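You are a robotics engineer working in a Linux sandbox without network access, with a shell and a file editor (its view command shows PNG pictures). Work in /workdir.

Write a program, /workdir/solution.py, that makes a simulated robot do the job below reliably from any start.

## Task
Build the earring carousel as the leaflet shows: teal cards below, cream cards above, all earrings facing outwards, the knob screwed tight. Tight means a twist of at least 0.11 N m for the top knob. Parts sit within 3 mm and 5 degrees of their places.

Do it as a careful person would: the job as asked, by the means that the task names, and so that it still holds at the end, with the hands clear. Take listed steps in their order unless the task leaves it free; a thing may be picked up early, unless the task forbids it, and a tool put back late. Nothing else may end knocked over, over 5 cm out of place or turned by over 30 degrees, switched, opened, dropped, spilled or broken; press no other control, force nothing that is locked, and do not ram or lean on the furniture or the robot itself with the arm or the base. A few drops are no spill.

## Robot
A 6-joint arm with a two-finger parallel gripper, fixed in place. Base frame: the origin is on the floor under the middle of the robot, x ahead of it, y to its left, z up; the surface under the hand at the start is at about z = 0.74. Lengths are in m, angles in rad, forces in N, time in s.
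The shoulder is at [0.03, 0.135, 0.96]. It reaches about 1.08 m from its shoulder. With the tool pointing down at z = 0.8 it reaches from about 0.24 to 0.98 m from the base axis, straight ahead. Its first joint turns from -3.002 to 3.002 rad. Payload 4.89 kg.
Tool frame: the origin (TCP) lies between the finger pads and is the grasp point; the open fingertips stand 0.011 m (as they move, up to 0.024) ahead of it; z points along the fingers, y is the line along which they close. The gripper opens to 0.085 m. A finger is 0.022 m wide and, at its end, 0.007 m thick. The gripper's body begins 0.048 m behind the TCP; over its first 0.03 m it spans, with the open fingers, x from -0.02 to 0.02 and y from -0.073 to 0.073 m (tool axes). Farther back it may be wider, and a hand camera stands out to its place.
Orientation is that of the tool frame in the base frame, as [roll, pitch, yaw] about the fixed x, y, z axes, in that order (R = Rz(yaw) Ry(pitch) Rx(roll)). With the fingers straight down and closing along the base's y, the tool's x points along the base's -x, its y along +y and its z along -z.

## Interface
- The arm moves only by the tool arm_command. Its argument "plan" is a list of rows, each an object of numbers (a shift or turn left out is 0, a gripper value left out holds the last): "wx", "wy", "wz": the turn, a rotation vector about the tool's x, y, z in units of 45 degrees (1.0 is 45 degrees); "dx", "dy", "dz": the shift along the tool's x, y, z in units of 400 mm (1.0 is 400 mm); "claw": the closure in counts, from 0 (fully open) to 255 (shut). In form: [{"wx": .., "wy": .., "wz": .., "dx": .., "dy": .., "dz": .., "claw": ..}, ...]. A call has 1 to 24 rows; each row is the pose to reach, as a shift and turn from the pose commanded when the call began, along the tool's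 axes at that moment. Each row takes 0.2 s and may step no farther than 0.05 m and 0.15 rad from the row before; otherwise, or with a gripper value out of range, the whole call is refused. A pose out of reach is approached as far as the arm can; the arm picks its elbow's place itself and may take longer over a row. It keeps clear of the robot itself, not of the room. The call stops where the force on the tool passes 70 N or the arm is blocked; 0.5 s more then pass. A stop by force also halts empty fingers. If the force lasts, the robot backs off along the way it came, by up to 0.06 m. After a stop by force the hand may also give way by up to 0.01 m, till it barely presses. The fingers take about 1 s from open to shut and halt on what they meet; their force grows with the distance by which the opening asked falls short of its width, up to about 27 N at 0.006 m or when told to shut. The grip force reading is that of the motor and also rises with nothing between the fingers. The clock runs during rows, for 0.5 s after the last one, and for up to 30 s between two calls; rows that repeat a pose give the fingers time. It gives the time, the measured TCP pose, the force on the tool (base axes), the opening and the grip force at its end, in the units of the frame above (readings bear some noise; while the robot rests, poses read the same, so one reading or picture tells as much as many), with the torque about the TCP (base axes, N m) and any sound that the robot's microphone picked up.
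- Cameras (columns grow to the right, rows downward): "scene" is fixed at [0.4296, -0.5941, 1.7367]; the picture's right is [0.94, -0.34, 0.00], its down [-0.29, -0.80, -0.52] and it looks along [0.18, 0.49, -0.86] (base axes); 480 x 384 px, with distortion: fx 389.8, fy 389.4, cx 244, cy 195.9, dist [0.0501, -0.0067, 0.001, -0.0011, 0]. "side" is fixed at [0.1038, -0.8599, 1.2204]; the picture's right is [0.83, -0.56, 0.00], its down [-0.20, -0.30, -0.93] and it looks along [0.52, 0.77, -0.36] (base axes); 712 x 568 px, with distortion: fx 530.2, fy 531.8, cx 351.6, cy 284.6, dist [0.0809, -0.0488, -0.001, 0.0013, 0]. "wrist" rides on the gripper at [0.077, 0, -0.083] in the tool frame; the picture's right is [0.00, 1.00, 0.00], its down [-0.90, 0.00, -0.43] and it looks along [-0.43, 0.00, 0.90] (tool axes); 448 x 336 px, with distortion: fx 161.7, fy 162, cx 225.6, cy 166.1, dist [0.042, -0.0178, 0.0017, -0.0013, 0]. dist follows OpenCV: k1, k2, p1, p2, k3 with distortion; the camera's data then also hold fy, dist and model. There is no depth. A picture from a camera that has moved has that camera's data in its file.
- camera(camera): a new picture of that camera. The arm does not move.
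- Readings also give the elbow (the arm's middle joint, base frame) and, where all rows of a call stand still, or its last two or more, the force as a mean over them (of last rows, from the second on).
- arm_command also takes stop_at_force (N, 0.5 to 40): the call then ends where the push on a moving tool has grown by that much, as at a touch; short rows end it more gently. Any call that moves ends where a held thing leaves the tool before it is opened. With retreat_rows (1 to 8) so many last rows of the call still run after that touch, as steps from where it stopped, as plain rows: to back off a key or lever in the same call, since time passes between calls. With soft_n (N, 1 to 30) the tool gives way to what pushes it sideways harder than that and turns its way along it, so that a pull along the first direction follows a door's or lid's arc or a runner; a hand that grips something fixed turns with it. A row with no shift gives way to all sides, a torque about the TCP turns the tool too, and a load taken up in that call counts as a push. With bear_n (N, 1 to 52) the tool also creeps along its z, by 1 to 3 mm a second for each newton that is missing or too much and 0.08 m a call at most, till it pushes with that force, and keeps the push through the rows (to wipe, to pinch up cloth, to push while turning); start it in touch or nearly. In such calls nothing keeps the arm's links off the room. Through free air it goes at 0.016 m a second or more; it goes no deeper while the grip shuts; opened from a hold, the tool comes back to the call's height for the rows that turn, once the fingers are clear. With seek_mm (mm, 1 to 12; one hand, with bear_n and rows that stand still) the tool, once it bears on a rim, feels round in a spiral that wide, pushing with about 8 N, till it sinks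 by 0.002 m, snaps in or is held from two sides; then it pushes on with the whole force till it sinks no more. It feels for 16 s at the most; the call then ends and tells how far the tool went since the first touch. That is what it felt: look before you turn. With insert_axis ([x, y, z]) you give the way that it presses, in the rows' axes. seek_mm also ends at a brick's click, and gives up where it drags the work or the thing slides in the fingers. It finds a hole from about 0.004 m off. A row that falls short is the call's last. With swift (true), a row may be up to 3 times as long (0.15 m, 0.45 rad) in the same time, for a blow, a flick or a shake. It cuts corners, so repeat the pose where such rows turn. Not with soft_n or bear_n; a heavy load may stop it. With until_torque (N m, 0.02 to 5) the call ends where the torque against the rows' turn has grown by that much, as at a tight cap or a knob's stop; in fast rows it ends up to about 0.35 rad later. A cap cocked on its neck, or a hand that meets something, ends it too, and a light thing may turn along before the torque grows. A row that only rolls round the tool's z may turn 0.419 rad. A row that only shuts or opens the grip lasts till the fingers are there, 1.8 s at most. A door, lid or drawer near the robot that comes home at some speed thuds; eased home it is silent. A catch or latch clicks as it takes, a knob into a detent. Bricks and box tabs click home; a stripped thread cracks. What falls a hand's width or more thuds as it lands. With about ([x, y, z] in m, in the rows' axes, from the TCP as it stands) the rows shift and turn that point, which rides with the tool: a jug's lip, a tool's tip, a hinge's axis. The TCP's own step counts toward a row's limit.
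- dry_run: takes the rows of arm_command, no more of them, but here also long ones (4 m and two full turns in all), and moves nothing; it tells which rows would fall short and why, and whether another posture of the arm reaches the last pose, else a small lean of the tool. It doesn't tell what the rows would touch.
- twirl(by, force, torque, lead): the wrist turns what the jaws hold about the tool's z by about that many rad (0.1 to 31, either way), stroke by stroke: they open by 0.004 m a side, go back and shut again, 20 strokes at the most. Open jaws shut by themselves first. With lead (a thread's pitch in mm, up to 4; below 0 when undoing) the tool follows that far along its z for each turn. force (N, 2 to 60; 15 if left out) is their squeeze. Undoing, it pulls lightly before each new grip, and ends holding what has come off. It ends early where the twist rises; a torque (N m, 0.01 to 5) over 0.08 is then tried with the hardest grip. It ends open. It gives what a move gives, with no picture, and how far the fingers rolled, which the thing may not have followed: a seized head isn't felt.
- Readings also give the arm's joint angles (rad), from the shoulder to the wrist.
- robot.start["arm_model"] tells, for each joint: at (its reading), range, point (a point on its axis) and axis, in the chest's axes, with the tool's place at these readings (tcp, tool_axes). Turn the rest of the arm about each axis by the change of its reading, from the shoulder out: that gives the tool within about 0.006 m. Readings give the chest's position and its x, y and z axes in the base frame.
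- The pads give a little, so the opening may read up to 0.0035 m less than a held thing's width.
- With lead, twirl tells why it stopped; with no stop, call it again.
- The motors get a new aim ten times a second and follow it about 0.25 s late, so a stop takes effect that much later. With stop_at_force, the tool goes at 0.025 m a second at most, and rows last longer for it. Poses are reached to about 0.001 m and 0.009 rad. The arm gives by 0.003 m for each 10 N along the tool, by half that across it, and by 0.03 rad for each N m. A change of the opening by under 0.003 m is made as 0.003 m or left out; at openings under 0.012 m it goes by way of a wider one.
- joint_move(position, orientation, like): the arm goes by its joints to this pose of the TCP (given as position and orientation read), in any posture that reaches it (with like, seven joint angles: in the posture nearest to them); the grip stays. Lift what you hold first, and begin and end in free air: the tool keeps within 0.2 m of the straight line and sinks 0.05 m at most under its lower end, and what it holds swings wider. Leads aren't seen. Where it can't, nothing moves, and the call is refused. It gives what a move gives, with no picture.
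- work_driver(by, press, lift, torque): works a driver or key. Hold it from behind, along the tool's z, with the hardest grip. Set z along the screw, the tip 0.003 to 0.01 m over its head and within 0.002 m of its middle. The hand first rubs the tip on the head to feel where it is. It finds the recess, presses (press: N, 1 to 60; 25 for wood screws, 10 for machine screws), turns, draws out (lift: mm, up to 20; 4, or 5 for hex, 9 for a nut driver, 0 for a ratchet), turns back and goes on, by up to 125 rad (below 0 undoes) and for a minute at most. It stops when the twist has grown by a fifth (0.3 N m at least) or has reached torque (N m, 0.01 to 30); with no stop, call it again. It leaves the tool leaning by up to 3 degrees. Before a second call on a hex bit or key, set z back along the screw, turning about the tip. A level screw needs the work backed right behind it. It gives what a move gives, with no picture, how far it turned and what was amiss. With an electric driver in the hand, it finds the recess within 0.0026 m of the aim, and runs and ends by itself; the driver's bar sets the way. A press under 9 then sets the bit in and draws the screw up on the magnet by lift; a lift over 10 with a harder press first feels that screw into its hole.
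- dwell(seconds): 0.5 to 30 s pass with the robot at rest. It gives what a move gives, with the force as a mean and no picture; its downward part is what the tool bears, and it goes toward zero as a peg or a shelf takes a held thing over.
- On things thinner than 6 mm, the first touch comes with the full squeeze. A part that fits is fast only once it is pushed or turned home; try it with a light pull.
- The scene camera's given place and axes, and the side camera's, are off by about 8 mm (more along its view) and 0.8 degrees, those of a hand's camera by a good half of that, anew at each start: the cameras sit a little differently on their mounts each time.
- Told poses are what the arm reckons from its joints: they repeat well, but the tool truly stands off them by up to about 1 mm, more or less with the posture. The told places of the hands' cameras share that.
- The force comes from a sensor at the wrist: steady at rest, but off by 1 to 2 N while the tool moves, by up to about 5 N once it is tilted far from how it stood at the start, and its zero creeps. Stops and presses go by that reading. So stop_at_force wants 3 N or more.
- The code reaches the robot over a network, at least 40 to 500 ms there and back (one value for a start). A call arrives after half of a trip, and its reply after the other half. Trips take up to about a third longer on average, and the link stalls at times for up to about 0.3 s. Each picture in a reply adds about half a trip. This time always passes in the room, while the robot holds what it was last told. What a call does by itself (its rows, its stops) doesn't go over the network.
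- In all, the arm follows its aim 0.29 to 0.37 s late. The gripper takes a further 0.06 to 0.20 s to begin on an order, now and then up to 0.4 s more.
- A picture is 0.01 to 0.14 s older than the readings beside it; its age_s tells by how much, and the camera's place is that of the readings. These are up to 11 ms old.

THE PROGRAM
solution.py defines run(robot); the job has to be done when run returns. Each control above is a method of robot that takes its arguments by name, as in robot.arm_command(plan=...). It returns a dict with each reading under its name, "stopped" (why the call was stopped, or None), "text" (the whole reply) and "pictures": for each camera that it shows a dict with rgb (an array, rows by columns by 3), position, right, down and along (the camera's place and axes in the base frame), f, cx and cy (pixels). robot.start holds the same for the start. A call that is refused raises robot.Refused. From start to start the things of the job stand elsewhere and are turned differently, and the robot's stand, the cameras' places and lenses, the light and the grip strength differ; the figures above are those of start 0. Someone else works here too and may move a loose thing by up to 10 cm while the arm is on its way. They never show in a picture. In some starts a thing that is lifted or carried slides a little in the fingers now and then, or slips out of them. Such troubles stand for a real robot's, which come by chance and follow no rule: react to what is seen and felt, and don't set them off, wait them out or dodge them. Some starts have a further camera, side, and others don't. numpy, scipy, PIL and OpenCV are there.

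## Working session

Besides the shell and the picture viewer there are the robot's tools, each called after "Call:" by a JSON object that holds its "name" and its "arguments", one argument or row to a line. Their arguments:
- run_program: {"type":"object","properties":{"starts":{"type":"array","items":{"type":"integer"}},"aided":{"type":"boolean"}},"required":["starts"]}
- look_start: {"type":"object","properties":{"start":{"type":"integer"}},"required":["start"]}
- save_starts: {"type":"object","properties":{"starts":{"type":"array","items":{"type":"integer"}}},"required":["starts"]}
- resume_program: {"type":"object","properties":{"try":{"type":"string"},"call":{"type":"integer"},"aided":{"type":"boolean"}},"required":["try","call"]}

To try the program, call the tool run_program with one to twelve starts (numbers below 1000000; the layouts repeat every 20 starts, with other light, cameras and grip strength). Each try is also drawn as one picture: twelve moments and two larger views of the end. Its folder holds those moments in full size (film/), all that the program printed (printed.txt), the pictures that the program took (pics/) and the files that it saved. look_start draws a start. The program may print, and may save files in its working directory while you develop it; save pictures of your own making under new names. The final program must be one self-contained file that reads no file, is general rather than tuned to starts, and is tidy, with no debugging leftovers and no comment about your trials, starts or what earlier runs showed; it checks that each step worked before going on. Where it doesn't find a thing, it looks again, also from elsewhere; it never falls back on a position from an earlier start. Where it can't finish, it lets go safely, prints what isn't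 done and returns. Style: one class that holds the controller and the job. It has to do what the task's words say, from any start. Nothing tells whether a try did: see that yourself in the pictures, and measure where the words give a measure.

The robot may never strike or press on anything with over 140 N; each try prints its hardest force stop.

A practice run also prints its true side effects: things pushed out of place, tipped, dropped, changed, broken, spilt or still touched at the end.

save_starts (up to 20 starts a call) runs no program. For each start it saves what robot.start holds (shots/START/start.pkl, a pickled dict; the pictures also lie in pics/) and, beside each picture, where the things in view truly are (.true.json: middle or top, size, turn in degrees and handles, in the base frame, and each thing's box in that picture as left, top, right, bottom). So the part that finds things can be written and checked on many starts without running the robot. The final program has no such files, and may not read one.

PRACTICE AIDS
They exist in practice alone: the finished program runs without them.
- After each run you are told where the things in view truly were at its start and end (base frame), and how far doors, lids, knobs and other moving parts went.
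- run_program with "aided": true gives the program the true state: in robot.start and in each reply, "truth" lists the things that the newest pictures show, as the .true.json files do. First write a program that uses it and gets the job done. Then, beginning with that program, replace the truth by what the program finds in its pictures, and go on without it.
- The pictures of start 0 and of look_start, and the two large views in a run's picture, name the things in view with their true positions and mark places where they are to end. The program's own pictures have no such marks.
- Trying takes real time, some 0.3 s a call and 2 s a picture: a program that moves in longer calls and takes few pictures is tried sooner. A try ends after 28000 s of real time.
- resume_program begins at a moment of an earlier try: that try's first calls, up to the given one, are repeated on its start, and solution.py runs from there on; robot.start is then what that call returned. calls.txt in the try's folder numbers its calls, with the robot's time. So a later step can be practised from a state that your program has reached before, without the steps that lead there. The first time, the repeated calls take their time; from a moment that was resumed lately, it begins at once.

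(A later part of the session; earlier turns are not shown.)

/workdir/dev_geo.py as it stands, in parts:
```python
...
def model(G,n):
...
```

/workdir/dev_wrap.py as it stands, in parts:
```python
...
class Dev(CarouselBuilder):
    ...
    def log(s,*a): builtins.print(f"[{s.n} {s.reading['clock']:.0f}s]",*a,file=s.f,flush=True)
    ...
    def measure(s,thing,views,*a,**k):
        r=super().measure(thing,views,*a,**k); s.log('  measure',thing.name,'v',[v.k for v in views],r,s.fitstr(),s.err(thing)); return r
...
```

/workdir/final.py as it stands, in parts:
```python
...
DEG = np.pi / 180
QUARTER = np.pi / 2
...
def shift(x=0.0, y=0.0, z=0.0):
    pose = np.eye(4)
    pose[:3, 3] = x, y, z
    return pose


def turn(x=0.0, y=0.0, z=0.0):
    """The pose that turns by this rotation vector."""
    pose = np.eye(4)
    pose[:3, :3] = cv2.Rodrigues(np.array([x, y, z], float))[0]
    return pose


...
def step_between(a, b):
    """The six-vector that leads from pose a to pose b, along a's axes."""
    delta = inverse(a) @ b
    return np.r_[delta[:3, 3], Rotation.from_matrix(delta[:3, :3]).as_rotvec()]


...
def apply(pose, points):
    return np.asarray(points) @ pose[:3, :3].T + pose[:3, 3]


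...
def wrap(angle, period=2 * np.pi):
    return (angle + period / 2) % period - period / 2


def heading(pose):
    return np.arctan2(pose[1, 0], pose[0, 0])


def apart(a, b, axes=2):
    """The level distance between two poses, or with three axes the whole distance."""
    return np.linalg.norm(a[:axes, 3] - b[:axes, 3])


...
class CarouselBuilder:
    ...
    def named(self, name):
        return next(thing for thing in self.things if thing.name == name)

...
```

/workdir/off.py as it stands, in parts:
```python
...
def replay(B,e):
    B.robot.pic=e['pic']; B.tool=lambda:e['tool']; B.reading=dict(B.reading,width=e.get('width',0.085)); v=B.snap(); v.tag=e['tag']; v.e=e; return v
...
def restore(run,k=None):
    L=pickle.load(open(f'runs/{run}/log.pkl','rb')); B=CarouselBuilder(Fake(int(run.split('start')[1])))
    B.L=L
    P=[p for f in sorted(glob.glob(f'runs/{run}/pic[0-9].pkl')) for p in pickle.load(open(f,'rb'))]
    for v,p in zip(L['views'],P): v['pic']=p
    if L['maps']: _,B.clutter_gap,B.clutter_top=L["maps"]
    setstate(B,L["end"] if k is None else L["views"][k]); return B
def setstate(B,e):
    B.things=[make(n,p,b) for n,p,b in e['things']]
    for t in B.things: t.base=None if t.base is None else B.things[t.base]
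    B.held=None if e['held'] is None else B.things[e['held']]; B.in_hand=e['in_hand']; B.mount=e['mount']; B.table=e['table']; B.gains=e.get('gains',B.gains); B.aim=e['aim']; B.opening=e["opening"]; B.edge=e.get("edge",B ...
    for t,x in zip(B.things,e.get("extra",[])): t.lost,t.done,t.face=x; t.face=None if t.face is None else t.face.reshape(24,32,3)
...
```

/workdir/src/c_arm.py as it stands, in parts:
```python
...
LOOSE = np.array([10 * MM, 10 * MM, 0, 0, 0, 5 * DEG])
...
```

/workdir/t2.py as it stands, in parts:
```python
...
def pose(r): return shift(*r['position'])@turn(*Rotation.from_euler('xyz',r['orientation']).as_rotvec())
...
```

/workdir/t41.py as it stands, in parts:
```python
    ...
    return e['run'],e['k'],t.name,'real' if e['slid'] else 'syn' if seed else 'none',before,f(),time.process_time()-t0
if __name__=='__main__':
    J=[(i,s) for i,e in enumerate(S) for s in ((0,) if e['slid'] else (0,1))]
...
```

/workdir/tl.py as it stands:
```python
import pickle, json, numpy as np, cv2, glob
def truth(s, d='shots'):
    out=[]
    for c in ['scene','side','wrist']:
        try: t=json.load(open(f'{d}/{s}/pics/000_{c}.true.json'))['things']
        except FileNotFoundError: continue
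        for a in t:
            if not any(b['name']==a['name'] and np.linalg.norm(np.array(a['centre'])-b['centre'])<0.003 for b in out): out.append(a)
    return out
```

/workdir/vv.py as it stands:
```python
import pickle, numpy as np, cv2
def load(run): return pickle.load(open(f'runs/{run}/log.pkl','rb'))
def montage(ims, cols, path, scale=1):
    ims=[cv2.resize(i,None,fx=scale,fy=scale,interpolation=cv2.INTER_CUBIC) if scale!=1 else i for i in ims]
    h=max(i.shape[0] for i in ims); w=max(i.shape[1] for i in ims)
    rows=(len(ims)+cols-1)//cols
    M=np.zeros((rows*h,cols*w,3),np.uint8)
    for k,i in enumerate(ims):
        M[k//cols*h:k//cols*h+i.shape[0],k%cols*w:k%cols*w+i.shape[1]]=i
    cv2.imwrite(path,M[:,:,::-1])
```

```bash
cd /workdir; cat > t46.py <<'EOF'
exec(open('off.py').read())
R=[]
for f in sorted(sum((glob.glob(f'runs/{p}*/log.pkl') for p in sys.argv[1:]),[])):
    L=pickle.load(open(f,'rb')); V=[(k,v) for k,v in enumerate(L['views']) if v['tag']=='hover_over' and 'card' in v['things'][v['held']][0]]
    calls=[c for c in L['calls'] if 'position' in c[2]]; last=None
    for k,v in V:
        j=min(range(len(calls)),key=lambda j:np.linalg.norm(calls[j][2]['position']-v['tool'][:3,3]))
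        name=v['things'][v['held']][0]
        cs=[c for c in calls[j+1:j+3] if c[1].get('stop_at_force')]
        if not cs: continue
        r0=cs[0][2]; r=cs[-1][2]
        T=shift(*r0['position'])@turn(*Rotation.from_euler('xyz',r0['orientation']).as_rotvec())
        z=(T@v['in_hand'])[2,3]-v['table']
        if z<0.04: continue
        tn='large tier' if name[0]=='t' else 'small tier'
        tier=[a for a in r0['truth'] if a['name']==tn]
        if not tier: continue
        tier=tier[0]
        cd=min([a for a in r0['truth'] if a['name']=='earring card'],key=lambda a:np.linalg.norm(np.array(a['centre'])-r0['position']))
        d=np.array(cd['centre'])-tier['centre']; yaw=tier['yaw']*DEG+QUARTER*round(wrap(np.arctan2(d[1],d[0])-tier['yaw']*DEG)/QUARTER)
        d=turn(z=-yaw)[:3,:3]@d*1e3-[59 if name[0]=='t' else 41,0,0]
        b=turn(z=-yaw)[:3,:3]@((T@v['in_hand'])[:3,3]-tier['centre'])*1e3-[58 if name[0]=='t' else 40,0,0]
        key=(v['held'],v['in_hand'].round(6).tobytes())
        landed=bool(r['stopped']) and (r['position'][2]-r0['position'][2])>-0.0075
        R.append(dict(run=f[5:17],k=k,name=name[:5],first=key!=last,landed=landed,d=d[:2],b=b[:2],dyaw=wrap(cd['yaw']*DEG-QUARTER-yaw)/DEG,tilt=cd['tilt'],ttilt=tier['tilt'],lean=round(np.degrees(np.arcsin(-T[2,0]))),side=int(np.sign(v['in_hand'][1,0])),bear=wrap(yaw-np.arctan2(*tier['centre'][1::-1]))/DEG)); last=key
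pickle.dump(R,open('land.pkl','wb'))
for n in 'teal ','cream':
    for s in -1,1:
        A=[r for r in R if r['first'] and r['name']==n and r['side']==s and r['tilt']<1]
        D=np.array([[*r['d'],r['dyaw'],*r['b']] for r in A]); print(n,s,len(A),'landed',sum(r['landed'] for r in A),'mean',D.mean(0),'sd',D.std(0))
A=[r for r in R if r['tilt']<1]
for n in 'teal ','cream':
  print(n,'landed/all by x (rows) and y (cols -4..4)')
  for x in range(-3,4): print(x,' '.join(f"{sum(r['landed'] for r in S):2}/{len(S):<2}" for y in range(-4,5) for S in [[r for r in A if r['name']==n and round(r['d'][0])==x and round(r['d'][1])==y]]))
for run,n in ('057_start139','cream'),('052_start134','cream'),('052_start126','teal '):
    for r in R:
        if r['run']==run and r['name']==n and r['first']: print(r)
EOF
python3 t46.py 051 052 057 | cut -c1-250
```

```text
teal  -1 59 landed 9 mean [ 0.04  0.39 -0.02 -0.16  0.09] sd [0.58 0.7  0.43 0.58 0.73]
teal  1 55 landed 8 mean [ 0.25 -0.24  0.07  0.04 -0.11] sd [0.44 0.86 0.32 0.54 0.77]
cream -1 62 landed 19 mean [ 0.06 -0.    0.03 -0.14 -0.41] sd [0.56 1.02 0.4  0.6  1.04]
cream 1 40 landed 8 mean [ 0.39  0.12 -0.02  0.19  0.48] sd [0.6  1.16 0.47 0.62 1.1 ]
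teal  landed/all by x (rows) and y (cols -4..4)
-3  0/0   0/0   0/0   0/0   0/0   0/0   0/0   0/0   0/0 
-2  0/0   0/0   0/0   0/1   0/0   0/0   0/0   0/0   0/0 
-1  1/1   0/0   1/2   0/1   0/6   1/3   0/0   1/1   0/0 
0  0/0   1/1   5/6   4/14  1/43  5/27  2/2   0/0   0/0 
1  1/1   1/1   3/4   1/5   0/16  2/7   0/1   2/2   0/0 
2  1/1   0/0   1/1   0/0   0/0   0/0   1/1   0/0   0/0 
3  0/0   1/1   0/0   0/0   1/1   1/1   0/0   0/0   1/1 
cream landed/all by x (rows) and y (cols -4..4)
-3  0/0   0/0   0/0   0/0   0/0   0/0   0/0   0/0   0/0 
-2  0/0   0/0   0/0   0/0   0/0   0/0   1/1   0/0   0/0 
-1  0/0   0/0   0/0   2/4   1/11  2/7   0/0   0/0   0/0 
0  3/3   3/3   9/9   7/15  2/31  5/17  3/3   3/3   0/0 
1  3/3   1/1   7/8   2/10  0/12  1/12  4/4   3/3   1/1 
2  0/0   0/0   0/0   0/0   0/2   0/0   0/0   0/0   0/0 
3  0/0   1/1   0/0   0/0   0/0   1/1   0/0   0/0   0/0 
{'run': '057_start139', 'k': 75, 'name': 'cream', 'first': True, 'landed': False, 'd': array([ 0.01, -0.28]), 'b': array([-0.4 , -0.33]), 'dyaw': 0.0, 'tilt': 0, 'ttilt': 0, 'lean': 30, 'side': -1, 'bear': np.float64(-158.79829237044288)}
{'run': '057_start139', 'k': 79, 'name': 'cream', 'first': True, 'landed': True, 'd': array([ 0.01, -0.28]), 'b': array([-0.54, -0.14]), 'dyaw': 0.0, 'tilt': 0, 'ttilt': 0, 'lean': 15, 'side': -1, 'bear': np.float64(-68.79829237044288)}
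{'run': '057_start139', 'k': 105, 'name': 'cream', 'first': True, 'landed': True, 'd': array([-0.9, -0.9]), 'b': array([-0.7 ,  0.13]), 'dyaw': 0.0, 'tilt': 0, 'ttilt': 0, 'lean': 30, 'side': 1, 'bear': np.float64(109.07962656284269)}
{'run': '057_start139', 'k': 111, 'name': 'cream', 'first': True, 'landed': False, 'd': array([0.05, 0.15]), 'b': array([0.52, 0.76]), 'dyaw': 0.0, 'tilt': 1, 'ttilt': 0, 'lean': 30, 'side': 1, 'bear': np.float64(19.166345822082477)}
{'run': '052_start134', 'k': 69, 'name': 'cream', 'first': True, 'landed': True, 'd': array([-0.15,  0.33]), 'b': array([-0.69,  0.22]), 'dyaw': 0.0, 'tilt': 0, 'ttilt': 0, 'lean': 40, 'side': -1, 'bear': np.float64(179.25050550713323)}
{'run': '052_start134', 'k': 74, 'name': 'cream', 'first': True, 'landed': True, 'd': array([-0.33, -1.9 ]), 'b': array([-0.8 , -2.56]), 'dyaw': 0.0, 'tilt': 0, 'ttilt': 0, 'lean': 30, 'side': -1, 'bear': np.float64(-90.77932272582514)}
{'run': '052_start134', 'k': 89, 'name': 'cream', 'first': True, 'landed': False, 'd': array([-0.3 , -1.19]), 'b': array([-0.06,  0.12]), 'dyaw': 0.0, 'tilt': 0, 'ttilt': 0, 'lean': 30, 'side': 1, 'bear': np.float64(88.14392072883605)}
{'run': '052_start134', 'k': 93, 'name': 'cream', 'first': True, 'landed': False, 'd': array([0.23, 0.12]), 'b': array([0.13, 0.19]), 'dyaw': 0.0, 'tilt': 0, 'ttilt': 0, 'lean': 30, 'side': -1, 'bear': np.float64(-1.8560792711639433)}
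{'run': '052_start126', 'k': 25, 'name': 'teal ', 'first': True, 'landed': False, 'd': array([1.02, 1.14]), 'b': array([0.85, 0.2 ]), 'dyaw': 0.0, 'tilt': 0, 'ttilt': 0, 'lean': 30, 'side': -1, 'bear': np.float64(-164.3010171958189)}
{'run': '052_start126', 'k': 29, 'name': 'teal ', 'first': True, 'landed': False, 'd': array([0.08, 0.09]), 'b': array([-0.19,  0.3 ]), 'dyaw': 0.0, 'tilt': 0, 'ttilt': 0, 'lean': 40, 'side': 1, 'bear': np.float64(15.698982804181124)}
{'run': '052_start126', 'k': 33, 'name': 'teal ', 'first': True, 'landed': True, 'd': array([ 1.13, -0.85]), 'b': array([-0.28, -1.04]), 'dyaw': 0.0, 'tilt': 0, 'ttilt': 0, 'lean': 40, 'side': -1, 'bear': np.float64(-74.30101719581887)}
{'run': '052_start126', 'k': 64, 'name': 'teal ', 'first': True, 'landed': True, 'd': array([1.02, 1.14]), 'b': array([ 0.07, -0.91]), 'dyaw': 0.0, 'tilt': 2, 'ttilt': 0, 'lean': 40, 'side': -1, 'bear': np.float64(-74.38893765534841)}
{'run': '052_start126', 'k': 69, 'name': 'teal ', 'first': True, 'landed': False, 'd': array([1.07, 0.14]), 'b': array([0.98, 0.6 ]), 'dyaw': 0.0, 'tilt': 0, 'ttilt': 0, 'lean': 40, 'side': -1, 'bear': np.float64(105.61106234465159)}
```

```bash
cd /workdir; python3 - <<'EOF'
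import pickle,numpy as np
np.set_printoptions(precision=1,suppress=True)
R=pickle.load(open('land.pkl','rb'))
for run,k0,k1 in ('057_start139',79,104),('052_start134',74,88),('052_start126',33,58):
    print(run)
    print(' | '.join(f"{r['k']} d{r['d']} b{r['b']} y{r['dyaw']:.0f} t{r['tilt']} {'L' if r['landed'] else 'in'}" for r in R if r['run']==run and k0<=r['k']<=k1))
EOF
sed 's/  */ /g' runs/057_start139/log.txt | sed -n '/STEP 12/,/STEP 13/p' | grep -E "measure|STOP|MOVED|SLIDE" | cut -c1-170 | head -24
```

```text
057_start139
79 d[ 0.  -0.3] b[-0.5 -0.1] y0 t0 L | 80 d[ 0.  -1.3] b[-0.3 -0.8] y1 t0 L | 81 d[-0.   0.7] b[-0.8  0.6] y1 t0 L | 82 d[ 0.  -1.3] b[-0.1 -1.4] y1 t0 L | 83 d[-0.   2.7] b[0.1 3.2] y1 t0 L | 84 d[ 1.1 -3.3] b[ 0.4 -3.2] y1 t0 L | 85 d[0.9 4.7] b[0.2 4.4] y1 t0 L | 86 d[-2.   1.7] b[-2.2  1.7] y1 t0 L | 87 d[3.  0.8] b[2.8 0.5] y2 t0 L | 88 d[ 1.1 -6.3] b[ 1.  -6.7] y2 t0 L | 89 d[0.9 5.7] b[0.4 5.9] y2 t0 L | 90 d[-1.  -1.3] b[-1.4 -1.9] y2 t0 L | 91 d[ 1.1 -4.3] b[ 0.8 -5. ] y2 t0 L | 92 d[ 0.1 -7.3] b[ 0.3 -7.5] y1 t1 L | 93 d[ 0.1 -5.3] b[ 0.3 -5.3] y1 t1 L | 94 d[ 1.3 -8.5] b[ 0.9 -8.6] y2 t0 L | 95 d[ 1.2 -4.5] b[ 0.6 -5.3] y2 t0 L | 96 d[ 1.4 -9.5] b[ 1.  -9.9] y2 t0 L | 97 d[ 1.1 -3.5] b[ 0.5 -3.8] y1 t0 L | 98 d[ 0.2 -5.6] b[-0.5 -6.2] y1 t0 L | 99 d[ 2.2 -5.5] b[ 1.6 -6.1] y1 t0 L | 100 d[-0.3 -8.2] b[-0.2 -8.8] y3 t1 L | 101 d[ 0.2 -1.1] b[ 0.2 -1.2] y2 t1 in
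052_start134
74 d[-0.3 -1.9] b[-0.8 -2.6] y0 t0 L | 75 d[-0.3 -1.9] b[-1.  -2.3] y0 t0 L | 76 d[0.4 1.6] b[-0.1  1.2] y0 t0 L | 77 d[ 1.  -2.5] b[ 0.2 -3.7] y0 t0 L | 78 d[-0.   3.3] b[-0.4  2.2] y1 t0 L | 79 d[-0.1 -5.1] b[ 0.  -5.9] y-1 t0 L | 80 d[0.2 4.8] b[-0.2  4.1] y-1 t0 L | 81 d[-1.1 -0. ] b[-2.4 -0.4] y0 t0 L | 82 d[ 3.2 -2.6] b[ 2.8 -3.1] y-1 t0 L | 83 d[ 0.2 -6. ] b[-0.1 -6.7] y0 t0 L | 84 d[-0.2  5.7] b[-0.4  5.5] y0 t0 L | 85 d[-1.2 -1.6] b[-2.  -2.4] y0 t1 in
052_start126
33 d[ 1.1 -0.9] b[-0.3 -1. ] y0 t0 L | 34 d[ 1.2 -1.9] b[-0.1 -1.6] y0 t0 L | 35 d[1.  1.1] b[0.6 1.6] y0 t0 L | 36 d[ 1.2 -3.9] b[ 0.8 -3.8] y-1 t0 L | 37 d[0.9 3.1] b[-0.1  3.4] y0 t0 L | 38 d[ 0.2 -5.9] b[-0.1 -5.6] y-1 t0 L | 39 d[0.9 3.1] b[-0.1  3.5] y-1 t0 L | 40 d[-1.9 -1. ] b[-2.4 -1.1] y-1 t0 in | 41 d[3.1 0.2] b[ 2.5 -0.1] y0 t0 L | 42 d[ 1.4 -5.8] b[ 0.3 -5.9] y0 t0 L | 43 d[0.8 5.1] b[-0.   5.5] y0 t0 L | 44 d[-0.8 -2. ] b[-1.3 -1.7] y0 t0 L | 45 d[-1.  1.] b[-1.8  1.1] y0 t0 L | 46 d[ 2.2 -1.8] b[ 2.  -1.5] y0 t0 L | 47 d[3.  1.2] b[2.7 1.5] y0 t0 L | 48 d[ 0.5 -7.9] b[ 0.4 -7.3] y0 t0 L | 49 d[0.7 8.1] b[-0.5  8.2] y0 t1 L | 50 d[-0.8 -3. ] b[-1.3 -3. ] y0 t1 L | 51 d[-1.1  3. ] b[-1.5  3.4] y0 t0 L | 52 d[ 3.2 -2.7] b[ 2.8 -2.8] y0 t0 L | 53 d[2.  2.2] b[1.6 2.7] y0 t0 L | 54 d[-0.7 -4. ] b[-1.6 -4.5] y0 t0 L | 55 d[-1.2  5. ] b[-1.5  4.7] y0 t0 L | 56 d[ 2.3 -3.8] b[ 1.9 -4.1] y0 t0 L | 57 d[2.9 4.2] b[1.7 4.9] y0 t0 L
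[387 861s] measure rack v [77] True 82/82 move [-0.2 -0.6 0. 0. 0. -0. ] err [0.2 0.7 0.4] yaw 0.0 tilt 0
[390 865s] measure rack v [78] True 63/63 move [ 0.4 0.2 0. 0. 0. -0.1] err [-0.1 0.4 0.4] yaw 0.0 tilt 0
[397 876s] measure small tier v [79] True 86/107 move [-0.9 -0.2 0. 0. 0. 0.7] err [-0.8 0.1 -0.1] yaw 0.5 tilt 0
[398 878s] STOP [3] row 5: the force on the tool changed by a [0.5615, -0.2711, 0.962] [0.0, 0.0, -0.2] 0.0019 
[403 882s] measure small tier v [80] True 89/118 move [-0.1 -0.1 0. 0. 0. 0.3] err [ 0. 0.2 -0.1] yaw 0.8 tilt 0
[404 883s] STOP [3] row 5: the force on the tool changed by a [0.5614, -0.2707, 0.9621] [0.9, 0.5, -0.4] 0.0019 
[409 888s] measure small tier v [81] True 101/119 move [-0.6 -0.1 0. 0. 0. 0.1] err [-1.5 0.2 -0.1] yaw 0.9 tilt 0
[410 889s] STOP [3] row 5: the force on the tool changed by a [0.5642, -0.2708, 0.962] [0.7, 0.3, -0.2] 0.0019 
[415 893s] measure small tier v [82] True 83/116 move [-0.2 0. 0. 0. 0. 0.2] err [-0.1 0.4 -0.1] yaw 1.1 tilt 0
[416 895s] STOP [3] row 5: the force on the tool changed by a [0.5605, -0.2708, 0.9621] [0.7, 0.1, -0.3] 0.0019 
[421 899s] measure small tier v [83] True 87/115 move [-0.3 0.2 0. 0. 0. 0. ] err [-1.2 -0.5 -0.1] yaw 1.2 tilt 0
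[422 900s] STOP [3] row 5: the force on the tool changed by a [0.5663, -0.2701, 0.9616] [0.6, 0.0, -0.4] 0.0019 
[427 905s] measure small tier v [84] True 79/115 move [-0.2 0.2 0. 0. 0. 0. ] err [-0.1 -0.4 -0.1] yaw 1.2 tilt 0
[428 906s] STOP [3] row 5: the force on the tool changed by a [0.5591, -0.2703, 0.9617] [0.7, 0.4, -0.4] 0.0019 
[433 910s] measure small tier v [85] True 94/115 move [-0.2 0.2 0. 0. 0. 0.1] err [-1.1 -0.5 -0.1] yaw 1.3 tilt 0
[434 912s] STOP [3] row 5: the force on the tool changed by a [0.5679, -0.2705, 0.9616] [0.4, 0.1, -0.6] 0.0019 
[439 916s] measure small tier v [86] True 85/115 move [0. 0.6 0. 0. 0. 0.1] err [ 0.1 -0. -0.1] yaw 1.4 tilt 0
[440 918s] STOP [3] row 5: the force on the tool changed by a [0.5637, -0.268, 0.962] [0.3, 0.3, -0.5] 0.0019 
[445 922s] measure small tier v [87] True 91/116 move [-0.3 0.4 0. 0. 0. 0.1] err [-0.2 -0.3 -0.1] yaw 1.5 tilt 0
[446 923s] STOP [3] row 5: the force on the tool changed by a [0.5632, -0.2722, 0.9619] [0.2, 0.4, -0.1] 0.0019 
[451 928s] measure small tier v [88] True 93/118 move [-0.4 0.4 0. 0. 0. -0.1] err [-1.3 -0.3 -0.1] yaw 1.4 tilt 0
[452 929s] STOP [3] row 5: the force on the tool changed by a [0.5567, -0.2704, 0.9615] [0.1, 0.3, -0.4] 0.0019 
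[457 933s] measure small tier v [89] True 87/115 move [-0.1 0.2 0. 0. 0. -0. ] err [-1. -0.4 -0.1] yaw 1.4 tilt 0
[458 935s] STOP [3] row 5: the force on the tool changed by a [0.5695, -0.2706, 0.9618] [0.1, 0.1, -0.3] 0.0019 
```

```bash
cd /workdir; cat > t47.py <<'EOF'
exec(open('off.py').read())
from multiprocessing import Pool
def one(f):
    R=[]; run=f.split('/')[1]; B=restore(run); L=B.L
    V=[(k,v) for k,v in enumerate(L['views']) if v['tag']=='hover_over' and 'card' in v['things'][v['held']][0]]
    calls=[c for c in L['calls'] if 'position' in c[2]]; last=None
    TT=lambda r:shift(*r['position'])@turn(*Rotation.from_euler('xyz',r['orientation']).as_rotvec())
    for k,v in V:
        key=(v['held'],v['in_hand'].round(6).tobytes()); first=key!=last; last=key
        if not first: continue
        j=min(range(len(calls)),key=lambda j:np.linalg.norm(calls[j][2]['position']-v['tool'][:3,3]))
        name=v['things'][v['held']][0]; cs=[c for c in calls[j+1:j+3] if c[1].get('stop_at_force')]
        if len(cs)<2 or (v['tool']@v['in_hand'])[2,3]-v['table']<0.056: continue
        setstate(B,v); w=replay(B,v); tier=B.named('large tier' if name[0]=='t' else 'small tier'); before=tier.pose
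        held=v['tool']@v['in_hand']; seat=min(tier.model.seats,key=lambda s:apart(tier.pose@s,held))
        if not B.measure(tier,[w],LOOSE/10,0.27): continue
        goal=tier.pose@seat; r0,r1=cs[0][2],cs[1][2]
        tt=[a for a in r0['truth'] if a['name']==tier.name]
        if not tt: continue
        tt=tt[0]; true=shift(*tt['centre'][:2],tier.pose[2,3])@turn(z=heading(tier.pose)+wrap(tt['yaw']*DEG-heading(tier.pose),QUARTER))@seat
        cd=min([a for a in r0['truth'] if a['name']=='earring card'],key=lambda a:np.linalg.norm(np.array(a['centre'])-r0['position']))
        f2=lambda P,Q:step_between(P,Q)[:2]*1e3
        inh=(goal[:3,:3].T@(np.array(cd['centre'])-apply(TT(r0)@v['in_hand'],[.001,0,.034])))[:2]*1e3
        R.append(dict(run=run,k=k,name=name[:5],hover=f2(before@seat,held),arm0=f2(goal,TT(r0)@v['in_hand']),arm1=f2(goal,TT(r1)@v['in_hand']),vis=f2(true,goal),prior=f2(true,before@seat),inh=inh,tilt=cd['tilt'],landed=bool(r1['stopped']) and r0['position'][2]-r1['position'][2]<0.0075,side=int(np.sign(v['in_hand'][1,0])),lean=round(np.degrees(np.arcsin(-v['tool'][2,0]))),aimerr=f2(goal,v['aim']@v['in_hand'])-f2(goal,held)))
    return R
if __name__=='__main__':
    R=sum(Pool(2).map(one,sorted(sum((glob.glob(f'runs/{p}*/log.pkl') for p in sys.argv[1:]),[]))),[]); pickle.dump(R,open('land2.pkl','wb'))
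    for n in 'teal ','cream':
        A=[r for r in R if r['name']==n and r['tilt']<1]; print(n,len(A),sum(r['landed'] for r in A))
        for q in 'hover','aimerr','arm0','arm1','prior','vis','inh':
            D=np.array([r[q]*[1,r['side']] for r in A]); print('  ',q,'mean',D.mean(0),'sd',D.std(0))
    A=[r for r in R if r['tilt']<1]; g=lambda q:np.array([r[q][1]*r['side'] for r in A])
    print(np.corrcoef([g(q) for q in ('hover','aimerr','arm0','arm1','prior','vis','inh')]))
    y=g('arm0')+g('vis')+g('inh'); l=np.array([r['landed'] for r in A])
    for a in np.arange(-3,3,.5): m=(y>=a)&(y<a+.5); print(a,l[m].sum(),m.sum(),end=' | ')
    print(); y=g('arm0')
    for a in np.arange(-3,3,.5): m=(y>=a)&(y<a+.5); print(a,l[m].sum(),m.sum(),end=' | ')
EOF
time OMP_NUM_THREADS=1 python3 t47.py 051 052 057
```

```text
teal  114 17
   hover mean [-0.1  0. ] sd [0.37 0.38]
   aimerr mean [ 0.08 -0.  ] sd [0.31 0.32]
   arm0 mean [-0.06 -0.03] sd [0.35 0.34]
   arm1 mean [-0.07 -0.04] sd [0.34 0.32]
   prior mean [-0.09 -0.03] sd [0.6  0.74]
   vis mean [-0.   -0.07] sd [0.54 0.62]
   inh mean [ 0.2  -0.23] sd [0.42 0.76]
cream 102 27
   hover mean [-0.08  0.  ] sd [0.37 0.35]
   aimerr mean [0.06 0.  ] sd [0.31 0.29]
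   arm0 mean [ 0.04 -0.09] sd [0.34 0.34]
   arm1 mean [ 0.03 -0.11] sd [0.31 0.33]
   prior mean [-0.33  0.33] sd [0.89 1.1 ]
   vis mean [-0.05  0.52] sd [0.59 1.01]
   inh mean [ 0.2 -0.4] sd [0.44 0.58]
[[ 1.   -1.    0.28  0.37 -0.02  0.02 -0.03]
 [-1.    1.   -0.28 -0.36  0.01 -0.01  0.03]
 [ 0.28 -0.28  1.    0.68  0.07  0.02 -0.1 ]
 [ 0.37 -0.36  0.68  1.    0.07  0.02  0.04]
 [-0.02  0.01  0.07  0.07  1.    0.43 -0.23]
 [ 0.02 -0.01  0.02  0.02  0.43  1.   -0.32]
 [-0.03  0.03 -0.1   0.04 -0.23 -0.32  1.  ]]
-3.0 1 1 | -2.5 1 1 | -2.0 4 9 | -1.5 9 31 | -1.0 7 38 | -0.5 2 54 | 0.0 1 45 | 0.5 2 14 | 1.0 4 10 | 1.5 3 3 | 2.0 6 6 | 2.5 3 3 | 
-3.0 0 0 | -2.5 0 0 | -2.0 0 0 | -1.5 1 2 | -1.0 4 15 | -0.5 23 102 | 0.0 14 88 | 0.5 2 9 | 1.0 0 0 | 1.5 0 0 | 2.0 0 0 | 2.5 0 0 | 
real	0m25.187s
user	0m41.216s
sys	0m2.179s
```

```bash
cd /workdir; ls; wc -l src/*.py final.py; cat mk.sh; cat ed.py
```

```text
__pycache__
an.py
base.py
calls.py
dev_dry.py
dev_geo.py
dev_survey.py
dev_wrap.py
e.py
e1.py
e10.py
e2.py
e3.py
e4.py
e5.py
e6.py
e7.py
e8.py
e9.py
ed.py
final.py
geo0.py
h1.py
holdset.pkl
jl.py
land.pkl
land2.pkl
lay
lg.sh
lr.sh
ls.sh
mc.py
mk.sh
mkexp.py
off.py
p1.py
p_a.txt
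p_b.txt
pics
plan.py
pr1.py
runs
savelay.py
shots
show.py
solution.py
src
src_016
src_050
src_052
start0
t1.py
t10.py
t11.py
t12.py
t13.py
t14.py
t15.py
t16.py
t17.py
t18.py
t19.py
t2.py
t20.py
t21.py
t22.py
t23.py
t24.py
t25.py
t26.py
t27.py
t28.py
t29.py
t3.py
t30.py
t31.py
t32.py
t33.py
t34.py
t35.py
t36.py
t37.py
t38.py
t39.py
t4.py
t40.py
t41.py
t42.py
t43.py
t44.py
t45.py
t46.py
t47.py
t5.py
t6.py
t7.py
t8.py
t9.py
t_map.py
t_seg.py
tl.py
v
vv.py
x1.txt
x_dry.py
   275 src/a_geom.py
   398 src/b_vision.py
   329 src/c_arm.py
   466 src/d_see.py
   572 src/e_job.py
  2040 final.py
  4080 total
cat src/*.py > final.py; python3 mkexp.py "$@"; python3 -m py_compile solution.py; python3 -m pyflakes final.py 2>/dev/null
import glob
def rep(a,b,count=1):
    hits=[f for f in sorted(glob.glob('src/*.py')) if a in open(f).read()]
    assert len(hits)==1 and (count==0 or open(hits[0]).read().count(a)==count),(hits,a[:80])
    s=open(hits[0]).read(); open(hits[0],'w').write(s.replace(a,b))
def fn(name,new,indent='    '):
    """replace a whole def"""
    import re,textwrap
    if isinstance(indent,int): indent=' '*indent
    new=textwrap.indent(textwrap.dedent(new),indent)
    for f in sorted(glob.glob('src/*.py')):
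        s=open(f).read()
        m=re.search(r'^%sdef %s\(.*?(?=^\n(?:\n|%s(?:def |# ---|@))|\Z)'%(indent,name,indent),s,re.S|re.M)
        if m:
            open(f,'w').write(s[:m.start()]+new.lstrip('\n')+s[m.end():]); return
    raise KeyError(name)
```

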